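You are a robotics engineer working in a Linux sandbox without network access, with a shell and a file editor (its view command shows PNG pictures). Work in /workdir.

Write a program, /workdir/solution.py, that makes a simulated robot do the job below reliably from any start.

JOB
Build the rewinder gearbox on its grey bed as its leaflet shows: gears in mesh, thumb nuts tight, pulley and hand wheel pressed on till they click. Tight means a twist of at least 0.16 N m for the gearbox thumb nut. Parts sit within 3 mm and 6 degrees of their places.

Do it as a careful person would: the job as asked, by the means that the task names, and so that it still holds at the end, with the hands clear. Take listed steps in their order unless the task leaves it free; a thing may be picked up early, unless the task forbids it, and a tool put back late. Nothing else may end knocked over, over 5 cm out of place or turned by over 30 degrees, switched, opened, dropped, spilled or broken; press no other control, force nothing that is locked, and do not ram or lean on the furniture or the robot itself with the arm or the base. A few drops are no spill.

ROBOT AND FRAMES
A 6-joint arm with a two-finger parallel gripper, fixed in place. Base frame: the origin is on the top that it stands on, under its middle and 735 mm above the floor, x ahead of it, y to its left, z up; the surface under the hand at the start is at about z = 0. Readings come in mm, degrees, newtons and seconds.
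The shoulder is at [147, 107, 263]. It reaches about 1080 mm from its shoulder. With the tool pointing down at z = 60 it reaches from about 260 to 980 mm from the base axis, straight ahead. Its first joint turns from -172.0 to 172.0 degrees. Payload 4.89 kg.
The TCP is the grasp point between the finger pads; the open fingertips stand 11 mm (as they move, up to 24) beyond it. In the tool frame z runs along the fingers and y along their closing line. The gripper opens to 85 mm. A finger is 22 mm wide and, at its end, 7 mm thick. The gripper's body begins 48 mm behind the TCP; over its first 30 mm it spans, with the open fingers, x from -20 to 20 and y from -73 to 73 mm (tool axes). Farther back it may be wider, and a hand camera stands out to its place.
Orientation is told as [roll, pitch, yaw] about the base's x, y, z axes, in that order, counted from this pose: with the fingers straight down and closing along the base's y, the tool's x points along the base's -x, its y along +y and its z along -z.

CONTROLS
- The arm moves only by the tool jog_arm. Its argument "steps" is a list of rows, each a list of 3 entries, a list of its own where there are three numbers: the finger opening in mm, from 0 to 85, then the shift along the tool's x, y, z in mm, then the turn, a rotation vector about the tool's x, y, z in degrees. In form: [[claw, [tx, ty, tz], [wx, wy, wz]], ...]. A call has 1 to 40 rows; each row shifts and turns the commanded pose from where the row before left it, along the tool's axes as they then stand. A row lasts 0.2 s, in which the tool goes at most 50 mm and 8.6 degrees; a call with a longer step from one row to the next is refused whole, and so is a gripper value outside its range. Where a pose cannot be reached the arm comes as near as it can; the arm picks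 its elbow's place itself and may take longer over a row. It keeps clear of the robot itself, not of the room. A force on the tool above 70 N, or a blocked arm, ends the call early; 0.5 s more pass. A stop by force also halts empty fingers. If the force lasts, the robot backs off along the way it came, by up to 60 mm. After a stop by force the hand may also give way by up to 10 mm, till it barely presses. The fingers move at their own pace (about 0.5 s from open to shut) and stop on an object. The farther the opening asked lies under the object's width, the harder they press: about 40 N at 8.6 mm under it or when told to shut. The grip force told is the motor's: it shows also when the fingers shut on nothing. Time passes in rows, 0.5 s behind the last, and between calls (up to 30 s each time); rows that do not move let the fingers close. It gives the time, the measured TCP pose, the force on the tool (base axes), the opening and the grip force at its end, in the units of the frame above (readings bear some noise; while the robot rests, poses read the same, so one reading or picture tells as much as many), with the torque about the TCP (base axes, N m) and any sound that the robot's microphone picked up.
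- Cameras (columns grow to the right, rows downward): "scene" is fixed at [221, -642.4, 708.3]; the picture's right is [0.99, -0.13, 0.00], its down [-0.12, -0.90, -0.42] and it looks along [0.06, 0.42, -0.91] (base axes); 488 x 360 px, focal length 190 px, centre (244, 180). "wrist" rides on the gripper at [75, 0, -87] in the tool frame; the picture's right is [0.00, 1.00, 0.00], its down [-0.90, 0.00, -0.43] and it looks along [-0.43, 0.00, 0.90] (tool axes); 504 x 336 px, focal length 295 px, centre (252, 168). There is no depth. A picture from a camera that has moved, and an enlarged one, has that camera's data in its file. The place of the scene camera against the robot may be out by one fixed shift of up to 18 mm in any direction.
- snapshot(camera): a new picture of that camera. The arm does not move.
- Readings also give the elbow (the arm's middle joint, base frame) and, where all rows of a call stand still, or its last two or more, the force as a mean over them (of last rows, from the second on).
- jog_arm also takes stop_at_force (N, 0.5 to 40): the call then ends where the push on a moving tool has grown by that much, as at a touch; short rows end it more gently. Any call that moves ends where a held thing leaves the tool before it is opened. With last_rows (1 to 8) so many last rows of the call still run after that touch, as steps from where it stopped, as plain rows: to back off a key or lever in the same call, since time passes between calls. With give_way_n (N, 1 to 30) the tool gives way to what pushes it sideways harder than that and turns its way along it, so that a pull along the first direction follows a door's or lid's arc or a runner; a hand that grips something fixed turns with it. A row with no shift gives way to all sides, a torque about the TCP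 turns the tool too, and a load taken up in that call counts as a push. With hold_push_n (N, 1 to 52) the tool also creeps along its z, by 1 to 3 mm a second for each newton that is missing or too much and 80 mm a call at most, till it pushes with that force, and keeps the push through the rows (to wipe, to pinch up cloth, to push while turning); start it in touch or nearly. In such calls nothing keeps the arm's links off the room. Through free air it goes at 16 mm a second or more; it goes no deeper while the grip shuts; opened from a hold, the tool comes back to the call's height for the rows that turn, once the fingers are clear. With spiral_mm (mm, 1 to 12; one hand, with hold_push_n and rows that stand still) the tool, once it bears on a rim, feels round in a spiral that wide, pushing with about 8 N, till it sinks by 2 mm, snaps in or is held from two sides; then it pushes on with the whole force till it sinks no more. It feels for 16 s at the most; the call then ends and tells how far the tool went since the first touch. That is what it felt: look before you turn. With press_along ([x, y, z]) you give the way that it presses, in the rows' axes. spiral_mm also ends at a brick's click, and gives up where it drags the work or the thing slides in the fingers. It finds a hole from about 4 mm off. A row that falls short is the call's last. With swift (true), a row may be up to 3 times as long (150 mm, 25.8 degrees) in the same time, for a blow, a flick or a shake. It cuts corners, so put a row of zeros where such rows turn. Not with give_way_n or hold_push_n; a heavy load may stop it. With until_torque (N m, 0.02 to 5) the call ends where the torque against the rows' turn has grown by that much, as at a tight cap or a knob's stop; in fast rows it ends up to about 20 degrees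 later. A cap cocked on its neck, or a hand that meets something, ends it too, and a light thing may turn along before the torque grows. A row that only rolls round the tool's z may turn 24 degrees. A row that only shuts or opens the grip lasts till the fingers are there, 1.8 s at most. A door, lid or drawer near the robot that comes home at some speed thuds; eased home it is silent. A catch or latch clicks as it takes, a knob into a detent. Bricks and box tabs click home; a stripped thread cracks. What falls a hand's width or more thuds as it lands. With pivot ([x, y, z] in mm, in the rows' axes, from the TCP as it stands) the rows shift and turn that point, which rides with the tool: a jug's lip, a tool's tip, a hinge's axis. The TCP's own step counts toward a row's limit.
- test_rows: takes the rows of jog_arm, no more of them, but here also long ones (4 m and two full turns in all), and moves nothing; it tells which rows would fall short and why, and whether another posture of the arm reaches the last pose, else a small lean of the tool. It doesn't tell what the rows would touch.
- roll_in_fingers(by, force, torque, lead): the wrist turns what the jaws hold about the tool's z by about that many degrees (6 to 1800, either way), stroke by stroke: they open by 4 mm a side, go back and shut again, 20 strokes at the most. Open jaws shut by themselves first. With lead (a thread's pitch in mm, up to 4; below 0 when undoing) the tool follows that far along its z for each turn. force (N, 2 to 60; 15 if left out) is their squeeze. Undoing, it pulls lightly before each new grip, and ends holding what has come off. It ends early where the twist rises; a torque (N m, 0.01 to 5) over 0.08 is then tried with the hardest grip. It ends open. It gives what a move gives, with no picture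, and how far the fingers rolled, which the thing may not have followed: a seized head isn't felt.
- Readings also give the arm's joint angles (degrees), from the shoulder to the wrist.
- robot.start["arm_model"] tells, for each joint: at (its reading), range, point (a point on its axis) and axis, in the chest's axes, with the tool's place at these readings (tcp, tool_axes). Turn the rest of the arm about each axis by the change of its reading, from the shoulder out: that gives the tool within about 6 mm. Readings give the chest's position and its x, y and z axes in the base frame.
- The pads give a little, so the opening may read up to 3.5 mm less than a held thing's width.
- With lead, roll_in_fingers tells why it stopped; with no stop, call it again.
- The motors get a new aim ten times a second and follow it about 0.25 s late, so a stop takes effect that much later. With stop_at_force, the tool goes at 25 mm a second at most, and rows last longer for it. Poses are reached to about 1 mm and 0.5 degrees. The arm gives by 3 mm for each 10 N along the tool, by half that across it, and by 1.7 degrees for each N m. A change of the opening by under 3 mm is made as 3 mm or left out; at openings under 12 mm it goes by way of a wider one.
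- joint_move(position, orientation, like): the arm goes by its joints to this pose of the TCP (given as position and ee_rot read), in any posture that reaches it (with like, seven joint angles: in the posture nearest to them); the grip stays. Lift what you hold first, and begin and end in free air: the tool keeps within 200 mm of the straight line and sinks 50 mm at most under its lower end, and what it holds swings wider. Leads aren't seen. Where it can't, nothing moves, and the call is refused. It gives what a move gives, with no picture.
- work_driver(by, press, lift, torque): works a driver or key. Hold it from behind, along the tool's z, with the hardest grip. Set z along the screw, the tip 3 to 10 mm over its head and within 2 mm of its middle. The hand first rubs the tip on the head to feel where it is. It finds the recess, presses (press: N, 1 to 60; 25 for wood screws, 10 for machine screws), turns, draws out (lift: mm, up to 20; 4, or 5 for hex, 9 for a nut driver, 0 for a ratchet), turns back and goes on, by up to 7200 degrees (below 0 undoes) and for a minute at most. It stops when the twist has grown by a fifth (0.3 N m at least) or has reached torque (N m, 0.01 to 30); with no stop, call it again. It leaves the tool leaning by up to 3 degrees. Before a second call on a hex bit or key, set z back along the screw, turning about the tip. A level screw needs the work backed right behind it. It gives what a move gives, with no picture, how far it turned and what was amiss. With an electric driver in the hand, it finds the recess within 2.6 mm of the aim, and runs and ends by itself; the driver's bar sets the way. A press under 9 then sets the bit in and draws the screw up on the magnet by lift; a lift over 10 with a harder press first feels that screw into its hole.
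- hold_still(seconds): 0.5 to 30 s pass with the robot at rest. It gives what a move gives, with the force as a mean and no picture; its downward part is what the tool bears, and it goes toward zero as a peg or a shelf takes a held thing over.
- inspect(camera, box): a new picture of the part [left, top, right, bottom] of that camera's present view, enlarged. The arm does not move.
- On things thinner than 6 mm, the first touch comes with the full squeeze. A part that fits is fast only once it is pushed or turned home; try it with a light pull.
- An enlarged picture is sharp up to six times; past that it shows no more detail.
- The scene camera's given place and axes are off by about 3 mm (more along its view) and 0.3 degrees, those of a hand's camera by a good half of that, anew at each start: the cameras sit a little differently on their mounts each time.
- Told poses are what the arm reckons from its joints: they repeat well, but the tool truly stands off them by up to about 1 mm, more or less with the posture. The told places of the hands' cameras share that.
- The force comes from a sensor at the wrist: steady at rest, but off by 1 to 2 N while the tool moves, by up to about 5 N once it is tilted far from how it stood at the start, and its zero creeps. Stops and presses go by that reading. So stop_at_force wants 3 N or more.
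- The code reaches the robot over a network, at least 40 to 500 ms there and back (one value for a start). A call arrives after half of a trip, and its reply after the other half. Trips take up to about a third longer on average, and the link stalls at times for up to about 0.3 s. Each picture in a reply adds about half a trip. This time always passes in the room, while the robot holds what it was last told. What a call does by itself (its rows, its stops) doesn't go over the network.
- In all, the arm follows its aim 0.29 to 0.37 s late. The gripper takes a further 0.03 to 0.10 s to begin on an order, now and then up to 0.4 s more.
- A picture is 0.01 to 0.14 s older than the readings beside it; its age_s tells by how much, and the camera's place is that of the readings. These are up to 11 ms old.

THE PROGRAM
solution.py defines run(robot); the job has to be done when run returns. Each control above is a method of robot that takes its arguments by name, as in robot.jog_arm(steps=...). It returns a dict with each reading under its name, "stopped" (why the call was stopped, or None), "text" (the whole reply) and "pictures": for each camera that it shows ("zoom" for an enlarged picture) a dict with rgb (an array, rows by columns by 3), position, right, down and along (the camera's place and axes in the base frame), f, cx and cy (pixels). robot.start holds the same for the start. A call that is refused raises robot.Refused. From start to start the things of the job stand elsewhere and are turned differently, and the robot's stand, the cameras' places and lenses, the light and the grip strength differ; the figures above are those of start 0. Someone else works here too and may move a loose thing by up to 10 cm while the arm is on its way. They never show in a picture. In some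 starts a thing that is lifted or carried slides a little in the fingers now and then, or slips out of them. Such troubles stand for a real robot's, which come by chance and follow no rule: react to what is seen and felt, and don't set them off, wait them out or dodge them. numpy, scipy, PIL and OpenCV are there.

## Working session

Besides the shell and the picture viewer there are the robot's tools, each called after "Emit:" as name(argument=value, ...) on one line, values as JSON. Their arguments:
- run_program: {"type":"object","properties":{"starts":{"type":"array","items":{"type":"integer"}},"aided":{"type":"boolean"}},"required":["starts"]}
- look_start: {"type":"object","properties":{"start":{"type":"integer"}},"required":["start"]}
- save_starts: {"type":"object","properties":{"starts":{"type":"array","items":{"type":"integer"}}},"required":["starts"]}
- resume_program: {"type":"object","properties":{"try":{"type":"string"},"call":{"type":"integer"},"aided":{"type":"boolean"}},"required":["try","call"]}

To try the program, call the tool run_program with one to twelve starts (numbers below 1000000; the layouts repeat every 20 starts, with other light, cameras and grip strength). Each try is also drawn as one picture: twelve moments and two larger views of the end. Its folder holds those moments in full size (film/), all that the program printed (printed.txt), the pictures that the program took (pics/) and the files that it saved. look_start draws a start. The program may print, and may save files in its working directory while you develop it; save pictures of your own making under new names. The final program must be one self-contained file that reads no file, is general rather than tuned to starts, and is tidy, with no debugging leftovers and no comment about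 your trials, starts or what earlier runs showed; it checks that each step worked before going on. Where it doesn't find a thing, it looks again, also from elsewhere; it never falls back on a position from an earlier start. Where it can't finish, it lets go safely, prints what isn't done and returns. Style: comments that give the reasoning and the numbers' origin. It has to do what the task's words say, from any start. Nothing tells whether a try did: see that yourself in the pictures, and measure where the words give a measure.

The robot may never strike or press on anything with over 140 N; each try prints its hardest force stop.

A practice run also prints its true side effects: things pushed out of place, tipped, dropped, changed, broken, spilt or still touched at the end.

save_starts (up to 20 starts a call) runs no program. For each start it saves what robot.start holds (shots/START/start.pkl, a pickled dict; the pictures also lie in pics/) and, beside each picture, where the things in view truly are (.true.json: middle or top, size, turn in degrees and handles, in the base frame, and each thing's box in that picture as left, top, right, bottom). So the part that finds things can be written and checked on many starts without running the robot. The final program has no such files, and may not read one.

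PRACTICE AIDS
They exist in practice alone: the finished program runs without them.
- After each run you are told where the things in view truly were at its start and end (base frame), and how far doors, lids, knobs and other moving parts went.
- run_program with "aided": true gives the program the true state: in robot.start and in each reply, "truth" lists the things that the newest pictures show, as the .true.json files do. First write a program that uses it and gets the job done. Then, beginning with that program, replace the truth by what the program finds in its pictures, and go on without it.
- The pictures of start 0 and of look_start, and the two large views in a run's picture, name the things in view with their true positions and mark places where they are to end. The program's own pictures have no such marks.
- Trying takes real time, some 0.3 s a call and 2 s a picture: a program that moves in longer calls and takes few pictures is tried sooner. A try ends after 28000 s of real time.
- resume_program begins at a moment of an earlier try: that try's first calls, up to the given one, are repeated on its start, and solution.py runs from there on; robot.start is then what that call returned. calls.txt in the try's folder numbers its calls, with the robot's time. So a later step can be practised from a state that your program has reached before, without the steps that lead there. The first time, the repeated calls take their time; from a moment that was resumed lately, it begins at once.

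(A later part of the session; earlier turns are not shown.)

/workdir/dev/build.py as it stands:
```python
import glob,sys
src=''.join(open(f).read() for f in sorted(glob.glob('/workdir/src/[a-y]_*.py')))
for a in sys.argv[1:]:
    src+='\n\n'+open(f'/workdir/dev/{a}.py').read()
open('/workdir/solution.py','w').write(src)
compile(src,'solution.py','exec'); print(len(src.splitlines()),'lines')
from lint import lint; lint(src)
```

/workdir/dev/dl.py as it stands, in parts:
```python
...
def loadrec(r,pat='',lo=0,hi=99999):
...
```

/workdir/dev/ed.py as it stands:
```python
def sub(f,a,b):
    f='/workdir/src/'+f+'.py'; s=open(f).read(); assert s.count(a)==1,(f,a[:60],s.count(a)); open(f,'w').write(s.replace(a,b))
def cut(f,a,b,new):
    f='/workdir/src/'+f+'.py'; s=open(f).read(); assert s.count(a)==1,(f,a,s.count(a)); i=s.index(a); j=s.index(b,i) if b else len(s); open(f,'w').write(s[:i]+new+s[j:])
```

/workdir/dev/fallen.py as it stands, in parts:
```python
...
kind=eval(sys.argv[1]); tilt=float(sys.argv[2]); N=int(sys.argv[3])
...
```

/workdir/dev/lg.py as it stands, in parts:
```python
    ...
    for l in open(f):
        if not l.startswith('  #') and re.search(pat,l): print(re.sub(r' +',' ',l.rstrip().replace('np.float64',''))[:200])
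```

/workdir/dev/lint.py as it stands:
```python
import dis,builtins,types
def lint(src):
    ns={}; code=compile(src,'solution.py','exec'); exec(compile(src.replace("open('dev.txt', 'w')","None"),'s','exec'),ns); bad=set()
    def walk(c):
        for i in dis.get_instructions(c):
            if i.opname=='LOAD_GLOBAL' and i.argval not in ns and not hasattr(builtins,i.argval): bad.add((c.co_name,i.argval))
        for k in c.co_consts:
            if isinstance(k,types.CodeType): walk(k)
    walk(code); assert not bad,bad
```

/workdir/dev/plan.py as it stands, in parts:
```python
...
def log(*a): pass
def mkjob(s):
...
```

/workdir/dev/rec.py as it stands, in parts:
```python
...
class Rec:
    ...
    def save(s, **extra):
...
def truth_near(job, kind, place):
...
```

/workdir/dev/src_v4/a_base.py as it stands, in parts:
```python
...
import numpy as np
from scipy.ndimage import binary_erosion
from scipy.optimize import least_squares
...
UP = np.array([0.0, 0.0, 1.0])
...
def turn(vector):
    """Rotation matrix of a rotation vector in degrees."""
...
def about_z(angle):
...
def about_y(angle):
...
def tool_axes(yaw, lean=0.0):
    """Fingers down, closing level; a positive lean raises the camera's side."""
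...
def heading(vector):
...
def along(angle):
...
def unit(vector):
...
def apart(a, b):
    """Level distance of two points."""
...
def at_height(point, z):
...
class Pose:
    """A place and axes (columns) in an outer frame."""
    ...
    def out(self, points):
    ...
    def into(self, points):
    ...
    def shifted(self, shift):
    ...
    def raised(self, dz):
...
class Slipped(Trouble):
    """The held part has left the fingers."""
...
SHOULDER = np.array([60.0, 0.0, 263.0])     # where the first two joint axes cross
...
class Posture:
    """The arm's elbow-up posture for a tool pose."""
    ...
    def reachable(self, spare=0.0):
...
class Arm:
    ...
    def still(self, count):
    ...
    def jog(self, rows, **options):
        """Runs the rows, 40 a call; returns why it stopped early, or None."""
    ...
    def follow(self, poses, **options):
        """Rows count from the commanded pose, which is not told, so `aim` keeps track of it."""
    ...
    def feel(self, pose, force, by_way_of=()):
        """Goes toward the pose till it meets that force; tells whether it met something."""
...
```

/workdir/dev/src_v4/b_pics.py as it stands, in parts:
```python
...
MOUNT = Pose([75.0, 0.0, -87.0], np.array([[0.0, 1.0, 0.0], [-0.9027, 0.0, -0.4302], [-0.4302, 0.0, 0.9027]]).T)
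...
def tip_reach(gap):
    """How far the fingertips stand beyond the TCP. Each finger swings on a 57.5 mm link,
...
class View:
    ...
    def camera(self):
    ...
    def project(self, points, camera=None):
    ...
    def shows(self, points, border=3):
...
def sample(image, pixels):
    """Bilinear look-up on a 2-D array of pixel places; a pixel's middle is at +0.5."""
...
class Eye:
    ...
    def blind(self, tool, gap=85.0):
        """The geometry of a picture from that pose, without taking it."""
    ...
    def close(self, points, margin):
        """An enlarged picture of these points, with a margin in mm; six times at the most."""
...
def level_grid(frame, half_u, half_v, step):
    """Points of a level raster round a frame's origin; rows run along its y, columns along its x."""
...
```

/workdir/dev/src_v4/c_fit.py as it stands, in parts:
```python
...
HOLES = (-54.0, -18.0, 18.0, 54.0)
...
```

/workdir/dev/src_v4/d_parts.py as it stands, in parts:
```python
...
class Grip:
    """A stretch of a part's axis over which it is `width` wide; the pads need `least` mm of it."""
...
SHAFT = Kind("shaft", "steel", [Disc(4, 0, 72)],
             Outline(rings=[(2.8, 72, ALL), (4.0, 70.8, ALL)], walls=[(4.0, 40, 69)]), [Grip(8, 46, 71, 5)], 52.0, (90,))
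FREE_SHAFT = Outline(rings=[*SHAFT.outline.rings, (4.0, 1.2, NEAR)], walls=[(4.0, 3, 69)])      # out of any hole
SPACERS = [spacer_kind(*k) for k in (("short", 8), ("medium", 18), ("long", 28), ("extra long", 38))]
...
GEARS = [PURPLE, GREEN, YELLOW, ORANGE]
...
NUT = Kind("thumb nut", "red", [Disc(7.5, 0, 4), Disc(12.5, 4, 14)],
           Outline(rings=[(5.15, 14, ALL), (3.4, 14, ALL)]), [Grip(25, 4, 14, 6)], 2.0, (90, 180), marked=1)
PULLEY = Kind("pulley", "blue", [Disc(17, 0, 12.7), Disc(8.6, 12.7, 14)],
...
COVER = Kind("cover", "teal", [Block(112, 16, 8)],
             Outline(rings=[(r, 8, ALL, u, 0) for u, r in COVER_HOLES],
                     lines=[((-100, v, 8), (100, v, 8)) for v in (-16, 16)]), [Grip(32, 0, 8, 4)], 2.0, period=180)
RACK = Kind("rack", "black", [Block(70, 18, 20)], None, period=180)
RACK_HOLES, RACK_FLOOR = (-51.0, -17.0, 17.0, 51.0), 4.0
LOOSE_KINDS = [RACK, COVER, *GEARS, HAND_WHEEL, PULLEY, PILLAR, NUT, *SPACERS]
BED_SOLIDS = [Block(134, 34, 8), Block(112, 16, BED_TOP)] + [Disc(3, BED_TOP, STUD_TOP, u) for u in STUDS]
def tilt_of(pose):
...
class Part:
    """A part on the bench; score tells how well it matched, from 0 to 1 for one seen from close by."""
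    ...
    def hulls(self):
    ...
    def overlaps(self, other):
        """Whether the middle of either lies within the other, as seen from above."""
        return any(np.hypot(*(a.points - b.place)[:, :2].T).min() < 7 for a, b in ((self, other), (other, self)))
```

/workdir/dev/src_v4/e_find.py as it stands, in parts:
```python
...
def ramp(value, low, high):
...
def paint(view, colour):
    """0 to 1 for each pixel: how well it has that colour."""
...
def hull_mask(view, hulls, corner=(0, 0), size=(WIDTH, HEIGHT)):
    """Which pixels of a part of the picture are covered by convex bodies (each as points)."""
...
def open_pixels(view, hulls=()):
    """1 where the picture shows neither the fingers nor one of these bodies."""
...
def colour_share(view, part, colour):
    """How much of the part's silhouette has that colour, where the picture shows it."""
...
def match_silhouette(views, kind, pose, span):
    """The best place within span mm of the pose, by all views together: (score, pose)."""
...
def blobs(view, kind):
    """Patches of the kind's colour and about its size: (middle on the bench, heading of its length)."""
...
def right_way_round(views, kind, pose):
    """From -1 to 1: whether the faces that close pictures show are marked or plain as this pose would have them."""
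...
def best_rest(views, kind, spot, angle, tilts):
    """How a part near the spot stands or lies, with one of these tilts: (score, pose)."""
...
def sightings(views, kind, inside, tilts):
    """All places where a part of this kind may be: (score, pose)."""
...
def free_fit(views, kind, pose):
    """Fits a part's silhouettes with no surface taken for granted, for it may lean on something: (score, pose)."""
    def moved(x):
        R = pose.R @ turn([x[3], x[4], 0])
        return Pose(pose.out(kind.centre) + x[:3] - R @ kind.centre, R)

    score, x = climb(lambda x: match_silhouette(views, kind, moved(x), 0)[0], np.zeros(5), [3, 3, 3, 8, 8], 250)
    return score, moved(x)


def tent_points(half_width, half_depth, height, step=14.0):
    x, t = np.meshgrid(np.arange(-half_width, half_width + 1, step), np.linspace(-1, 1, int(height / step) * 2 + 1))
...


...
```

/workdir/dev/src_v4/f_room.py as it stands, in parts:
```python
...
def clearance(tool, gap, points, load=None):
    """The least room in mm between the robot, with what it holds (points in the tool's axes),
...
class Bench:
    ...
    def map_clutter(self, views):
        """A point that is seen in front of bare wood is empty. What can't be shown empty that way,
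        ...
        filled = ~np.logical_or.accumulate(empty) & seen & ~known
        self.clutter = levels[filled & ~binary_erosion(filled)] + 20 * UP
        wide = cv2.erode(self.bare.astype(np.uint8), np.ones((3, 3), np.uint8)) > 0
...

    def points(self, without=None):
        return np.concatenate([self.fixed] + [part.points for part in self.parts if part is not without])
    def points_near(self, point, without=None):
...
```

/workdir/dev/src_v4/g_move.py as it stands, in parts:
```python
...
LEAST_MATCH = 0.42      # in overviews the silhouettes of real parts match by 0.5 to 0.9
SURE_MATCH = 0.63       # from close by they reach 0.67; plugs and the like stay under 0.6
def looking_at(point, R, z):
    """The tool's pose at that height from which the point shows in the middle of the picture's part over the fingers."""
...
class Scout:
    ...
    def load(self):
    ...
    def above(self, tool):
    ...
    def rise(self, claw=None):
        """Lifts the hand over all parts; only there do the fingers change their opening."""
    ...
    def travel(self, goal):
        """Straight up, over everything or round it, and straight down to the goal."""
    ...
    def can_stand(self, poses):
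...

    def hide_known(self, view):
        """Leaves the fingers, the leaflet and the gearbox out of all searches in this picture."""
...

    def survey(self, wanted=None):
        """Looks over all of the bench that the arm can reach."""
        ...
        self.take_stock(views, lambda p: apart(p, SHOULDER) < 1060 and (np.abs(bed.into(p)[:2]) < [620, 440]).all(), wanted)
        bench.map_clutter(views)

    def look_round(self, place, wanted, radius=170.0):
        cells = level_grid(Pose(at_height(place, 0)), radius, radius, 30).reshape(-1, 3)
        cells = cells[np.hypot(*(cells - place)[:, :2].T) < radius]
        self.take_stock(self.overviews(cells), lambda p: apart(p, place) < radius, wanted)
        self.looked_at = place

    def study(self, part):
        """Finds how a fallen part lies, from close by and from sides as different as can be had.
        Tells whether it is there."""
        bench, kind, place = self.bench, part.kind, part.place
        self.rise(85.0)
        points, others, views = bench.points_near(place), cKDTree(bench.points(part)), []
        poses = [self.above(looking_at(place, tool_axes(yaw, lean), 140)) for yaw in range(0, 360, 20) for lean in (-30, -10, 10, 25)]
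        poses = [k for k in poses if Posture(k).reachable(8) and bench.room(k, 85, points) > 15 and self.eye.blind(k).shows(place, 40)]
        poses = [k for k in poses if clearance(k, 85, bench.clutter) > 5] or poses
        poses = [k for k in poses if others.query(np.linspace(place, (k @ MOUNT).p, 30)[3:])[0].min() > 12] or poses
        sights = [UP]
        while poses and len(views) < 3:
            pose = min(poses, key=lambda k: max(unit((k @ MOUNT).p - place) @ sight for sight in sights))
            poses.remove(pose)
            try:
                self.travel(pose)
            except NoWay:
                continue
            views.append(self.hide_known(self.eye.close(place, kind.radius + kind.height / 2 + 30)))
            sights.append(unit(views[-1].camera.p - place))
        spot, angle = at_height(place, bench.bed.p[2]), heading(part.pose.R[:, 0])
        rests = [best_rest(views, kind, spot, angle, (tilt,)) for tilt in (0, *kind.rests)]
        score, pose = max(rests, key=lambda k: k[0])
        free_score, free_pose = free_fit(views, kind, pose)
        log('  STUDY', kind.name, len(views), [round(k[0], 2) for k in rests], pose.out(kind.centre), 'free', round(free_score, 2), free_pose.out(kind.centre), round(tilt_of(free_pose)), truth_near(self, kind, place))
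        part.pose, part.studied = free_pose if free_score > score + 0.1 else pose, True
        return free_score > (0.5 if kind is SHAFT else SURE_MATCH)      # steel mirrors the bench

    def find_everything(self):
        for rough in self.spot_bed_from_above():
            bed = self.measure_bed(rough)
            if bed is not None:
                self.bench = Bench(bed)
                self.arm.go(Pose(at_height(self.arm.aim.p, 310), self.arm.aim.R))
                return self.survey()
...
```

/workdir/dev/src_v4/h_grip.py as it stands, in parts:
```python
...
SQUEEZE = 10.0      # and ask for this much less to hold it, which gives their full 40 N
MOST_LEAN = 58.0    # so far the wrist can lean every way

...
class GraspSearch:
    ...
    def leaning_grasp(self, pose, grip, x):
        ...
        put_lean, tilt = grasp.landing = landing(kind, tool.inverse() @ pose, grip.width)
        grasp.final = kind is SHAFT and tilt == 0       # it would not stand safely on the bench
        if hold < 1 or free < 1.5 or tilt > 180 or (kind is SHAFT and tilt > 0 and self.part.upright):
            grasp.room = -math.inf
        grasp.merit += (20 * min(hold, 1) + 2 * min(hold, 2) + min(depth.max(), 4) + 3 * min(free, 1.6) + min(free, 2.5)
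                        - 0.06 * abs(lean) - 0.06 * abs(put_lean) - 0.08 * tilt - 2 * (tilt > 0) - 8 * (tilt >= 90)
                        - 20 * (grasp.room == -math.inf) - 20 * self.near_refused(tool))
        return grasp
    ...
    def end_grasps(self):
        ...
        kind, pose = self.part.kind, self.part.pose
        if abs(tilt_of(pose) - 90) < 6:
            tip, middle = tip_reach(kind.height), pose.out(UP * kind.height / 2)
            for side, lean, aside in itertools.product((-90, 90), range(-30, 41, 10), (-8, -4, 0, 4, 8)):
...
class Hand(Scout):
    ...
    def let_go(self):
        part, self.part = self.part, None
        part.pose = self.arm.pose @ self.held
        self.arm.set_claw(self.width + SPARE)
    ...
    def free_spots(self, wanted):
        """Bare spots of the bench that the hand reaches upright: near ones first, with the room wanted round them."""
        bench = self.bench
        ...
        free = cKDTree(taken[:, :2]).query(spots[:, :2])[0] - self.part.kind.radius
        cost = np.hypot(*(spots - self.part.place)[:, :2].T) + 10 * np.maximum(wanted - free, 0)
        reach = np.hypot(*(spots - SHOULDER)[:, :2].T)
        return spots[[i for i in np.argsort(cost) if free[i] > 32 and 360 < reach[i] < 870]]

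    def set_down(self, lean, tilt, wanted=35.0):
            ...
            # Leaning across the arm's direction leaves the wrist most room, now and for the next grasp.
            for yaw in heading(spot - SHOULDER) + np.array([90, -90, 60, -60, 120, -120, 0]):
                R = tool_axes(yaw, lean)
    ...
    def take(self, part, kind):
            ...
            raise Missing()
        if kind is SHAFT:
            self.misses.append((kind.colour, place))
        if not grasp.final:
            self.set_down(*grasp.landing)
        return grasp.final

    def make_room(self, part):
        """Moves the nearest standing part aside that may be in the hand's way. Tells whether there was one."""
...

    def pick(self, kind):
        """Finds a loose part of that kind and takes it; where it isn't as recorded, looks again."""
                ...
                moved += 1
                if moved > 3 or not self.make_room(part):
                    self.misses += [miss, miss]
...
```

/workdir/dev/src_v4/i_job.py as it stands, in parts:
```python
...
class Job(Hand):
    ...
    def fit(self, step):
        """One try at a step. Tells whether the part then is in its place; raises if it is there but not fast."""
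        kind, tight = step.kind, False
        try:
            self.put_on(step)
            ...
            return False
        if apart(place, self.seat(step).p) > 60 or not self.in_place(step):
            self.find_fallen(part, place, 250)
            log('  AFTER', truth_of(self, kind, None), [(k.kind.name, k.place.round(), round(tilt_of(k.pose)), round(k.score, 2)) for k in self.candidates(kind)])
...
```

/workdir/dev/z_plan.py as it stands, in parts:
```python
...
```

```bash
cd /workdir && python - <<'E'
import sys; sys.path.insert(0,'dev')
from ed import *
sub('h_grip','MOST_LEAN = 58.0    # so far the wrist can lean every way','''EASY_LEAN = 58.0    # so far the wrist can lean every way
MOST_LEAN = 80.0    # and so far along the arm, which stands up a shaft that was taken nearly from above''')
sub('h_grip','''        grasp.final = kind is SHAFT and tilt == 0       # it would not stand safely on the bench
''','''        grasp.final = kind is SHAFT and self.part.upright       # it is not stood on the bench without need
        idle = tilt > max(kind.topple, tilt_of(pose) - 20)      # it would only come to lie elsewhere
''')
sub('h_grip','''(kind is SHAFT and tilt > 0 and self.part.upright)''','''(grasp.final and tilt > 0)''')
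sub('h_grip','''                        - 0.06 * abs(lean) - 0.06 * abs(put_lean) - 0.08 * tilt - 2 * (tilt > 0) - 8 * (tilt >= 90)
''','''                        - 0.06 * abs(lean) - 0.06 * abs(put_lean) - 0.2 * max(0.0, abs(put_lean) - EASY_LEAN)
                        - 0.08 * tilt - 2 * (tilt > 0) - 8 * (tilt >= 90) - 15 * idle
''')
sub('d_parts','Grip(8, 46, 71, 5)','Grip(8, 46, 71, 8)')
E
grep -n "MOST_LEAN" src/*.py; (python dev/fallen.py NUT 180 5 14; python dev/fallen.py SHAFT 90 6 2; python dev/fallen.py NUT 90 3 14; python dev/fallen.py PULLEY 180 3 14; python dev/fallen.py PULLEY 90 3 14; python dev/fallen.py PILLAR 90 3 14 ) > /tmp/a.txt & (python dev/fallen.py GREEN 180 3 3;  python dev/fallen.py PURPLE 109 4 3; python dev/fallen.py ORANGE 128 4 3; python dev/fallen.py HAND_WHEEL 150 4 3; python dev/fallen.py HAND_WHEEL 94 3 3; python dev/fallen.py 'SPACERS[2]' 90 3 3) > /tmp/b.txt; wait; paste /tmp/a.txt /tmp/b.txt | column -t -s$'\t'
```

```text
src/h_grip.py:8:MOST_LEAN = 80.0    # and so far along the arm, which stands up a shaft that was taken nearly from above
src/h_grip.py:26:    clear = np.flatnonzero((lowest > (held.out(kind.corners) @ ups).min(0)) & (np.abs(leans) < MOST_LEAN))bash: column: command not found
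```

```bash
cd /workdir && paste /tmp/a.txt /tmp/b.txt | sed 's/ang[-0-9]* //g; s/ t[0-9]*\(\t\|$\)/\t| /g'
```

```text
14 r872 free50 l0 c30 w25 ->l0 t180	| 3 r652 free51 l70 c10 w51 ->l-48 t62	| 
14 r815 free9 l0 c11 w25 ->l-0 t180	| 3 r329 free50 l67 c10 w51 ->l-49 t64	| 
14 r599 free53 l0 c25 w25 ->l0 t180	| 3 r912 free13 l-25 c10 w51 ->l65 t90	| 
14 r925 free9 l-12 c8 w25 ->l-12 t180	| 3 r652 free40 l-44 c10 w51 ->l55 t10	| 
14 r885 free36 l0 c18 w25 ->l0 t180	| 3 r329 free41 l-1 c28 w51 ->l58 t50	| 
2 r311 free7 l-10 c30 w8 ->l80 t0	| 3 r912 free10 l3 c25 w14 ->l78 t34	| 
2 r407 free14 l-10 c10 w8 ->l80 t0	| 3 r730 free59 l37 c10 w14 ->l-58 t14	| 
2 r499 free13 l0 c12 w8 ->l0 t90	| 3 r652 free56 l-44 c10 w51 ->l56 t28	| 
2 r741 free57 l-10 c26 w8 ->l80 t0	| 3 r329 free49 l-3 c30 w51 ->l61 t64	| 
2 r418 free7 l0 c12 w8 ->l0 t90	| 3 r912 free12 l-1 c7 w51 ->l77 t50	| 
2 r574 free9 l0 c8 w8 ->l0 t90	| 3 r730 free74 l47 c17 w51 ->l-47 t34	| 
14 r872 free50 l-32 c21 w25 ->l58 t0	| 3 r652 free40 l60 c10 w56 ->l-50 t40	| 
14 r815 free10 l2 c10 w25 ->l-48 t40	| 3 r329 free43 l-3 c30 w56 ->l79 t68	| 
14 r694 free5 l30 c6 w25 ->l-46 t14	| 3 r912 free10 l5 c6 w56 ->l61 t94	| 
14 r872 free46 l-36 c11 w34 ->l54 t90	| 3 r730 free59 l48 c12 w56 ->l-48 t54	| 
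14 r815 free4 l-21 c10 w34 ->l69 t90	| 3 r652 free35 l-38 c11 w56 ->l56 t0	| 
14 r599 free49 l-41 c11 w34 ->l49 t90	| 3 r329 free38 l1 c30 w56 ->l57 t38	| 
14 r872 free45 l-38 c10 w34 ->l52 t0	| 3 r912 free11 l0 c8 w56 ->l-48 t46	| 
14 r815 free8 l18 c10 w34 ->l-46 t26	| 3 r302 free4 l5 c10 w15 ->l77 t18	| 
14 r599 free57 l36 c11 w34 ->l-44 t10	| 3 r652 free61 l58 c13 w15 ->l-32 t0	| 
14 r872 free46 l-32 c21 w18 ->l58 t0	| 3 r329 free61 l24 c19 w15 ->l-48 t18	| 
14 r599 free40 l40 c10 w18 ->l-50 t0	| 
14 r925 free8 l-38 c6 w18 ->l52 t0	| 
```

```bash
cd /workdir && grep -A400 'SLIP thumb' runs/028_start13/dev.txt | grep -E 'STUDY|PICK|LAND|seen' | sed 's/np.float64//g; s/  */ /g' | cut -c1-150 | head -12; sed -i 's/\[Grip(25, 4, 14, 6)\]/[Grip(25, 4, 14, 4)]/' src/d_parts.py; python dev/fallen.py NUT 180 6 14
```

```text
 STUDY thumb nut 3 [(0.57), (0.39), (0.81)] [ 511.86 -396.71 5.33] free 0.83 [ 511.86 -396.57 5.39] 175 [((513.0, -397.0, 7.0), 180)]
PICK thumb nut [ 511.86 -396.71 7.56] tilt 180 lean 57 yaw -66 n 8 room 13.2 w 25
 LAND thumb nut slant -123 lean -33 tilt 90.0
 STUDY thumb nut 3 [(0.51), (0.72), (0.36)] [ 423.24 -475.34 11.95] free 0.76 [ 423.72 -474.87 12.68] 92 [((426.0, -474.0, 13.0), 90)]
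PICK thumb nut [ 423.9 -474.67 11.95] tilt 90 lean -32 yaw -151 n 8 room 28.1 w 25
 LAND thumb nut slant 58 lean 58 tilt 0.0
 STUDY thumb nut 3 [(0.62), (0.44), (0.8)] [ 394.64 -450.69 5.33] free 0.84 [ 394.7 -450.47 5.57] 175 [((396.0, -450.0, 7.0), 180)]
PICK thumb nut [ 395.97 -447.36 7.56] tilt 180 lean 60 yaw 71 n 8 room 10.7 w 25
 LAND thumb nut slant -120 lean -30 tilt 90.0
 STUDY thumb nut 3 [(0.83), (0.49), (0.36)] [ 473.59 -344.96 7.56] free 0.75 [ 473.33 -345.15 7.56] 3 [((474.0, -344.0, 7.0), 0)]
PICK thumb nut [ 473.59 -345.63 7.56] tilt 0 lean 0 yaw -50 n 8 room 30.0 w 25
 seen 0.84 0.8 [([0.0, 1.0, 8.0], 0)]
14 r872 ang48 free50 l60 c12 w25 ->l-30 t90 t9
14 r815 ang15 free9 l-19 c6 w25 ->l71 t90 t9
14 r599 ang-86 free53 l56 c13 w25 ->l-34 t90 t8
14 r925 ang27 free9 l46 c9 w25 ->l-44 t90 t8
14 r885 ang5 free36 l56 c10 w25 ->l-34 t90 t8
14 r710 ang-78 free4 l-16 c10 w25 ->l74 t90 t9
```

```bash
cd /workdir && python - <<'E'
import sys; sys.path.insert(0,'dev')
from ed import *
sub('a_base','from scipy.ndimage import binary_erosion','from scipy import ndimage')
sub('f_room','~binary_erosion(filled)','~ndimage.binary_erosion(filled)')
# ---- e_find
sub('e_find','''        R = pose.R @ turn([x[3], x[4], 0])
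''','''        R = pose.R @ turn(x[3:])
''')
sub('e_find','np.zeros(5), [3, 3, 3, 8, 8], 250)','np.zeros(6), [3, 3, 3, 8, 8, 4 * bool(kind.period)], 250)')
sub('e_find','''def tent_points(''','''def lump(views, colour, cells):
    """The middle of the biggest lump of cells (a raster in space) that have this colour in two pictures at least,
    and in nearly all that show them. None if there is none."""
    seen, coloured = 0.0, 0.0
    for view in views:
        pixels = view.project(cells).reshape(-1, cells.shape[2], 2)
        seen, coloured = seen + sample(view.open, pixels), coloured + sample(view.open * paint(view, colour), pixels)
    labels, count = ndimage.label((coloured / (seen + 0.5)).reshape(cells.shape[:3]) > 0.7)
    return cells[labels == np.bincount(labels[labels > 0]).argmax()].mean(0) if count else None


def any_pose(views, kind, centre):
    """How a part that may lie any way up lies about that centre: (score, pose)."""
    axes = [about_z(angle) @ about_y(tilt) for angle in range(0, 360, 15) for tilt in range(0, 1 if kind.period else 181, 30)]
    starts = [match_silhouette(views, kind, Pose(centre - R @ kind.centre, R), 9) for R in axes]
    fits = [free_fit(views, kind, pose) for _, pose in sorted(starts, key=lambda k: -k[0])[:8]]
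    return max(fits, key=lambda k: k[0] + 0.15 * right_way_round(views, kind, k[1]))


def tent_points(''')
# ---- g_move
cut('g_move','    def hide_known(self, view):','    def survey(self','''    def hide_known(self, view, parts=()):
        """Leaves the fingers, the leaflet, the gearbox and these parts out of all searches in this picture."""
        parts = [*parts, *(k for k in self.bench.parts if k.fitted)]
        view.open = open_pixels(view, self.bench.hulls + [hull for part in parts for hull in part.hulls])
        return view

    def show_gearbox(self, view, kind):
        """Readies a picture for finding what lies on the gearbox: known parts are left out only where they
        show their own colour. White and steel differ from the grey bed by their brightness alone."""
        bench = self.bench
        view.open = open_pixels(view, bench.hulls[2:] + [bench.bed.out(stud.corners) for stud in BED_SOLIDS[2:]])
        for part in bench.parts:
            if part.fitted or part.score > SURE_MATCH:
                own = paint(view, "white" if part.kind is SHAFT else part.kind.colour)
                view.open *= cv2.dilate(hull_mask(view, part.hulls), np.ones((5, 5))) * own < 0.2
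        bed = cv2.dilate(hull_mask(view, bench.hulls[:2]), np.ones((5, 5))) > 0.5
        if kind.colour in ("white", "steel") and bed.any():
            pale, light = paint(view, "white"), view.paints["all"][..., 2]
            view.paints[kind.colour] = pale * np.maximum(~bed, ramp(light - np.percentile(light[bed], 40), 0.25, 0.45))
        return view

    def enter(self, found, inside):
        """Puts these parts on record, the best match first, unless another one has their place."""
        for part in sorted(found, key=lambda k: -k.score):
            if part.score >= LEAST_MATCH and inside(part.place) and not any(part.overlaps(k) for k in self.bench.parts if not k.fitted):
                self.bench.parts.append(part)

    def take_stock(self, views, inside, wanted):
        """Brings the record of the loose parts in a region up to date. A part stays on it unless bare bench shows
        in its place or something else matches clearly better. The wanted kind is also looked for lying down."""
        def search(kind):
            tilts = (0, *kind.rests) if kind is wanted else (0,)
            return [Part(kind, pose.raised(bench.bed.p[2]), score) for score, pose in sightings(views, kind, inside, tilts)]

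        bench = self.bench
        views = [self.hide_known(view) for view in views]
        bench.parts = [k for k in bench.parts if k.fitted or k.kind is not SHAFT or not (k.upright or inside(k.place))]
        old = [k for k in bench.parts if not k.fitted and inside(k.place)]
        bench.parts = [k for k in bench.parts if k not in old]
        found = [k for k in old if all(colour_share(view, k, "wood") < 0.5 for view in views)]
        for part in found:
            part.score = max(LEAST_MATCH, match_silhouette(views, part.kind, part.pose, 0)[0] + 0.1)
        found += [part for kind in LOOSE_KINDS for part in search(kind)]
        if wanted is SHAFT and SHAFT in self.fallen:    # having no colour of its own, it is what is left over
            self.enter([k for k in found if k.score > SURE_MATCH or k.kind is RACK], inside)
            views = [self.hide_known(view, bench.parts) for view in views]
            found += search(SHAFT)
        self.enter(found, inside)
        if sum(k.fitted and k.kind is SHAFT for k in bench.parts) < len(HOLES):
            bench.parts += [Part(SHAFT, rack.pose @ Pose([x, 0, RACK_FLOOR]), rack.score)
                            for rack in bench.parts if rack.kind is RACK for x in RACK_HOLES]

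''')
sub('g_move','''        bench.map_clutter(views)
''','''        bench.map_clutter(views)
        if wanted in self.fallen:
            self.search_gearbox(wanted)
''')
cut('g_move','    def look_round(self','    def find_everything(','''    def look_round(self, place, wanted, radius=170.0):
        cells = level_grid(Pose(at_height(place, 0)), radius, radius, 30).reshape(-1, 3)
        cells = cells[np.hypot(*(cells - place)[:, :2].T) < radius]
        self.take_stock(self.overviews(cells), lambda p: apart(p, place) < radius, wanted)
        self.looked_at = place
        if wanted in self.fallen and self.bench.near_bed(place, radius - 90):
            self.search_gearbox(wanted)

    def close_views(self, place, margin, others, count):
        """Enlarged pictures of a place from close by, past the other points and from sides as different as can be had."""
        bench, views, sights = self.bench, [], [UP]
        self.rise(85.0)
        points, others = bench.points_near(place), cKDTree(others)
        poses = [self.above(looking_at(place, tool_axes(yaw, lean), 140)) for yaw in range(0, 360, 20) for lean in (-30, -10, 10, 25)]
        poses = [k for k in poses if Posture(k).reachable(8) and bench.room(k, 85, points) > 15 and self.eye.blind(k).shows(place, 40)]
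        poses = [k for k in poses if clearance(k, 85, bench.clutter) > 5] or poses
        poses = [k for k in poses if others.query(np.linspace(place, (k @ MOUNT).p, 30)[3:])[0].min() > 12] or poses
        while poses and len(views) < count:
            pose = min(poses, key=lambda k: max(unit((k @ MOUNT).p - place) @ sight for sight in sights))
            poses.remove(pose)
            with contextlib.suppress(NoWay):
                self.travel(pose)
                views.append(self.eye.close(place, margin))
                sights.append(unit(views[-1].camera.p - place))
        return views

    def search_gearbox(self, kind):
        """Looks whether a fallen part lies on the bed or on what is built there, or leans on them."""
        bench, bed = self.bench, self.bench.bed
        self.robot.tag = 'gearbox'
        bench.parts = [k for k in bench.parts if k.fitted or k.kind is not kind or not bench.near_bed(k.place, 0)]
        views = [self.show_gearbox(view, kind) for view in self.close_views(bed.out([0, 0, 30]), 150, bench.hulls[2], 6)]
        centre = lump(views, kind.colour, level_grid(bed, 150, 50, 2.5) + np.arange(10, 120, 2.5)[:, None, None, None] * UP)
        log('  LUMP', kind.name, len(views), centre, truth_near(self, kind, bed.p if centre is None else centre))
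        if centre is None:
            return
        views += [self.show_gearbox(view, kind) for view in self.close_views(centre, kind.radius + kind.height / 2 + 20, bench.points(), 3)]
        score, pose = any_pose(views, kind, centre)
        log('  ANY', round(score, 2), pose.out(kind.centre), round(tilt_of(pose)))
        if score > 0.5:
            part = Part(kind, pose, 1.0)
            part.studied = True
            bench.parts = [k for k in bench.parts if k.fitted or k.kind is not kind or not k.overlaps(part)] + [part]

    def study(self, part):
        """Finds how a fallen part lies on the bench. Tells whether it is there."""
        bench, kind, place = self.bench, part.kind, part.place
        neighbours = [k for k in bench.parts if k is not part and k.score > SURE_MATCH and kind is SHAFT and k.kind is not SHAFT]
        views = self.close_views(place, kind.radius + kind.height / 2 + 30, bench.points(part), 3)
        views = [self.hide_known(view, neighbours) for view in views]
        spot, angle = at_height(place, bench.bed.p[2]), heading(part.pose.R[:, 0])
        rests = [best_rest(views, kind, spot, angle, (tilt,)) for tilt in (0, *kind.rests)]
        score, pose = max(rests, key=lambda k: k[0])
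        free_score, free_pose = free_fit(views, kind, pose)
        log('  STUDY', kind.name, len(views), [round(k[0], 2) for k in rests], pose.out(kind.centre), 'free', round(free_score, 2), free_pose.out(kind.centre), round(tilt_of(free_pose)), truth_near(self, kind, place))
        part.pose, part.studied = free_pose if free_score > score + 0.1 else pose, True
        return free_score > (0.55 if kind is SHAFT else SURE_MATCH)     # steel mirrors the bench

''')
sub('f_room','''    def points(self, without=None):''','''    def near_bed(self, point, margin):
        return (np.abs(self.bed.into(point)) < BED_SOLIDS[0].corners.max(0) + margin)[:2].all()

    def points(self, without=None):''')
# ---- h_grip
sub('h_grip','''        if abs(tilt_of(pose) - 90) < 6:
''','''        if abs(tilt_of(pose) - 90) < 6 and kind.height < 50:
''')
sub('h_grip','''        """Bare spots of the bench that the hand reaches upright: near ones first, with the room wanted round them."""''',
'''        """Bare spots of the bench that the hand reaches upright: near ones first, with the room wanted round them,
        and best at a middling reach, where the hand can lean every way."""''')
sub('h_grip','''        cost = np.hypot(*(spots - self.part.place)[:, :2].T) + 10 * np.maximum(wanted - free, 0)
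        reach = np.hypot(*(spots - SHOULDER)[:, :2].T)
''','''        reach = np.hypot(*(spots - SHOULDER)[:, :2].T)
        cost = np.hypot(*(spots - self.part.place)[:, :2].T) + 10 * np.maximum(wanted - free, 0) + np.maximum(np.abs(reach - 600), 150)
''')
sub('h_grip','np.array([90, -90, 60, -60, 120, -120, 0])','np.array([90, -90, 60, -60, 120, -120, 30, -30, 150, -150, 0, 180])')
sub('h_grip','''        if kind is SHAFT:
            self.misses.append((kind.colour, place))
        if not grasp.final:
            self.set_down(*grasp.landing)
''','''        if not grasp.final:
            self.set_down(*grasp.landing)
        elif kind is SHAFT:     # its hole in the rack is empty now
            self.misses.append((kind.colour, place))
''')
sub('h_grip','''    def pick(self, kind):''','''    def drag(self, part):
        """Presses the shut fingertips on a fallen part that they can't get round, and draws it 60 mm
        toward where it has most room. Tells whether the hand could get at it."""
        bench, arm, dice = self.bench, self.arm, np.random.default_rng(0)
        points, tops = bench.points_near(part.place, part), part.points[part.points[:, 2] > part.points[:, 2].max() - 1.5]
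        around, options = cKDTree(points[:, :2]), []
        shift = max((60 * along(angle) for angle in range(0, 360, 15)),
                    key=lambda k: sum(np.minimum(around.query((part.points + t * k)[:, :2])[0], 25).mean() for t in (0.2, 0.5, 1)))
        for top, yaw, lean in zip(dice.choice(tops, 400), dice.uniform(0, 360, 400), dice.uniform(-30, 45, 400)):
            R = tool_axes(yaw, lean)
            touch = Pose(top - R @ [-11 * np.sign(lean), 0, tip_reach(0)], R)
            poses = [self.above(touch), touch.raised(50), touch.raised(20), touch, touch.shifted(shift / 2), touch.shifted(shift)]
            room = min(bench.room(pose, 0.0, points) for pose in poses)
            if room > 0:
                options.append((min(room, 8) - 0.05 * abs(lean) - 0.1 * apart(top, part.place), poses))
        for _, poses in sorted(options, key=lambda k: -k[0])[:8]:
            if self.can_stand(poses):
                log('DRAG', part.kind.name, part.place, shift, round(_, 1))
                self.rise(0.0)
                self.travel(poses[2])
                if arm.feel(poses[3].raised(-8), 5):
                    arm.follow([arm.aim.raised(-2)])        # the arm gives by 2 mm for 7 N
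                    arm.feel(arm.aim.shifted(shift), 15)
                self.find_fallen(part, part.place, 170)
                return True
        return False

    def pick(self, kind):''')
sub('h_grip','''                if moved > 3 or not self.make_room(part):''','''                if moved > 5 or not (self.make_room(part) or part.studied and self.drag(part)):''')
# ---- i_job
sub('i_job','''        kind, tight = step.kind, False
''','''        kind, tight, slipped = step.kind, False, False
''')
sub('i_job','''            part, self.part = self.part, None
            log('SLIP',''','''            part, self.part, slipped = self.part, None, True
            log('SLIP',''')
sub('i_job','''        if apart(place, self.seat(step).p) > 60 or not self.in_place(step):
''','''        # A gear or the cover that has dropped onto its shafts may hang short of its seat, and is fitted anew.
        if apart(place, self.seat(step).p) > 60 or slipped and kind in (*GEARS, COVER) or not self.in_place(step):
''')
E
cat > /tmp/t19.py <<'E'
import sys; sys.path.insert(0,'/workdir/dev')
from plan import *
j=mkjob(19); d=loadrec('031_start19','slip',170,190); V=d['views']; j.eye=d['eye']; j.fallen={SHAFT}
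pl=np.array([528.8,207.4,0]); j.take_stock(V,lambda p: apart(p,pl)<250,SHAFT)
print([(k.kind.name[:6],k.place.round(),round(tilt_of(k.pose)),round(float(k.score),2)) for k in j.bench.parts if apart(k.place,[499,275])<80 or k.kind is SHAFT])
E
python /tmp/t19.py
```

```text
[('shaft', array([499., 275.,   4.]), 90, 0.9), ('shaft', array([337., 173.,  40.]), 0, 0.72), ('shaft', array([307., 188.,  40.]), 0, 0.72), ('shaft', array([276., 203.,  40.]), 0, 0.72), ('shaft', array([245., 217.,  40.]), 0, 0.72)]
```

```bash
cd /workdir && sed -i 's/\[:, :2\].T).min() < 7 for a, b in/[:, :2].T).min() < 5 for a, b in/' src/d_parts.py && sed -i 's/<80 or k.kind is SHAFT/<120/' /tmp/t19.py && python /tmp/t19.py; python - <<'E'
import sys; sys.path.insert(0,'/workdir/dev')
from plan import *
d=load('031_start19'); print({(t['name'][:8],tuple(t['centre']),t['tilt']) for l in d['pics'] if 170<l['n']<190 for t in l['truth'] or [] if apart(t['centre'],[499,275])<90})
j=mkjob(19); print([(k.kind.name[:6],k.place.round(),round(float(k.score),2)) for k in j.bench.parts if apart(k.place,[499,275])<120])
E
```

```text
[('medium', array([416., 289.,   9.]), 0, 0.85), ('shaft', array([499., 275.,   4.]), 90, 0.9)]
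{('steel sh', (531.0, 205.0, 42.0), 0), ('long gea', (533.0, 287.0, 14.0), 0), ('medium g', (416.0, 289.0, 9.0), 0), ('steel sh', (499.0, 275.0, 4.0), 90)}
[('long s', array([533., 281.,  14.]), 0.76), ('medium', array([416., 289.,   9.]), 0.74)]
```

```bash
cd /workdir && cat >> /tmp/t19.py <<'E'
V=[j.hide_known(v) for v in V]
for k in SPACERS: print([(round(float(s),2),p.p.round()) for s,p in sightings(V,k,lambda p: apart(p,[533,287])<25,(0,))], round(float(match_silhouette(V,k,Pose([533,287,0]),5)[0]),2))
print([[ (a.round(),) for a,b in blobs(v,SPACERS[2]) if apart(a,[520,280])<60] for v in V])
E
python /tmp/t19.py | tail -5
```

```text
[] 0.4
[] 0.51
[] 0.63
[(0.28, array([494., 273.,   0.]))] 0.59
[[], [], [], [], []]
```

```bash
cd /workdir && python - <<'E'
import sys; sys.path.insert(0,'dev')
from ed import *
cut('g_move','''        found += [part for kind in LOOSE_KINDS for part in search(kind)]''','''        self.enter(found, inside)
        if sum(''','''        for part in old:        # it may have been nudged
            score, pose = match_silhouette(views, part.kind, part.pose, 9)
            found.append(Part(part.kind, pose, score))
        found += [part for kind in LOOSE_KINDS for part in search(kind)]
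        if wanted in self.fallen:       # it may lie against a part of its colour; a shaft has none of its own
            self.enter([k for k in found if k.score > 0.55 or k.kind is RACK], inside)
            views = [self.hide_known(view, bench.parts) for view in views]
            found += search(wanted)
''')
E
python /tmp/t19.py | head -1
cat > dev/z_slip.py <<'E'
def run(robot):
    robot = Rec(robot); job = Job(robot); arm = job.arm
    dice = np.random.default_rng(int(abs(robot.start['position'][0] * 10)) + SEED)
    last, drops = PLAN[WHICH(robot.start)]
    drops = dict(drops); job.todo = job.todo[:last]; log('DROPS', drops)
    over = job.over; travel = job.travel
    def travel2(goal):
        i = last - len(job.todo)
        if job.part is not None and i in drops and getattr(job, 'final', False) and job.part.kind is STEPS[i].kind and apart(goal.p, job.bench.bed.p) < 150:
            mode = drops.pop(i); bed = job.bench.bed
            if mode == 'bed': spot = bed.out([STEPS[i].u + dice.uniform(-25, 25), dice.uniform(-30, 30), 0])
            else:
                for _ in range(50):
                    spot = bed.p + (arm.pose.p - bed.p) * dice.uniform(0.2, 0.9)
                    if not job.bench.near_bed(spot, 20): break
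            travel(job.above(Pose(at_height(spot, 0), goal.R)))
            arm.claw = min(85, job.width + 8); arm.jog(arm.still(3)); raise Slipped('dev')
        return travel(goal)
    job.travel = travel2
    grip = job.grip
    def grip2(part, grasp):
        job.final = grasp.final
        return grip(part, grasp)
    job.grip = grip2
    try:
        job.build(); print('done')
    except Exception as e:
        print(repr(e)); log(traceback.format_exc())
    try: job.withdraw()
    except Exception as e:
        print(repr(e)); log(traceback.format_exc())
    robot.save(mount=(job.eye.mount.p, job.eye.mount.R), wood=job.eye.wood, **(dict(bed=(job.bench.bed.p, job.bench.bed.R)) if job.bench else {}))
E
python - <<'E'
import re
s=open('/workdir/dev/z_plan.py').read()
s=s[:s.index('PLAN =')]+'''B, M = 'bed', 'mid'
PLAN = {2: (4, {0: M, 1: M, 2: M, 3: B}), 19: (4, {0: M, 1: B, 2: M, 3: M}), 3: (4, {0: B, 1: M, 2: B, 3: M}), 11: (4, {0: M, 1: M, 2: B, 3: B}),
        6: (8, {4: B, 5: B, 6: B, 7: B}), 4: (8, {4: B, 5: B, 6: B, 7: B}), 12: (12, {8: B, 9: B, 10: B, 11: B}), 7: (12, {8: B, 9: B, 10: B, 11: B}),
        10: (15, {12: B, 13: B, 14: B}), 14: (19, {14: B, 15: B, 17: B}), 18: (19, {16: B, 17: B, 18: B})}
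'''
open('/workdir/dev/z_plan.py','w').write(s)
E
python dev/build.py rec z_slip z_plan; python dev/plan.py 0 15 1 2>&1 | cut -c1-250
```

```text
[('medium', array([416., 289.,   9.]), 0, 0.85), ('long s', array([533., 287.,  14.]), 0, 0.62), ('shaft', array([497., 275.,   4.]), 90, 1.01)]
2262 lines
0: n=21 | extra l r180 l40 c30 w15 ->l40 t0 | thumb n r892 l-13 c8 w25 n13 ->l-13 t0 t18
15: n=24 | medium  r948 l-13 c29 w15 ->l-13 t0 | extra l r891 l54 c-1 w15 n13 ->l54 t0 t31
1: n=21 | extra l r292 l11 c30 w15 ->l11 t0 | thumb n r917 l-5 c16 w25 ->l-5 t0 | hand wh r1020 l33 c11 w56 ->l33 t0 t24Traceback (most recent call last):
  File "/workdir/dev/build.py", line 7, in <module>
    from lint import lint; lint(src)
                           ~~~~^^^^^
  File "/workdir/dev/lint.py", line 9, in lint
    walk(code); assert not bad,bad
                       ^^^^^^^
AssertionError: {('run', 'WHICH')}
```

```bash
cd /workdir && (grep -A2 '^XS = ' runs/031_start0/solution.py; cat dev/z_plan.py) > /tmp/p.py && cp /tmp/p.py dev/z_plan.py && python dev/build.py rec z_slip z_plan && cp -r src dev/src_v5
```

```text
2265 lines
```

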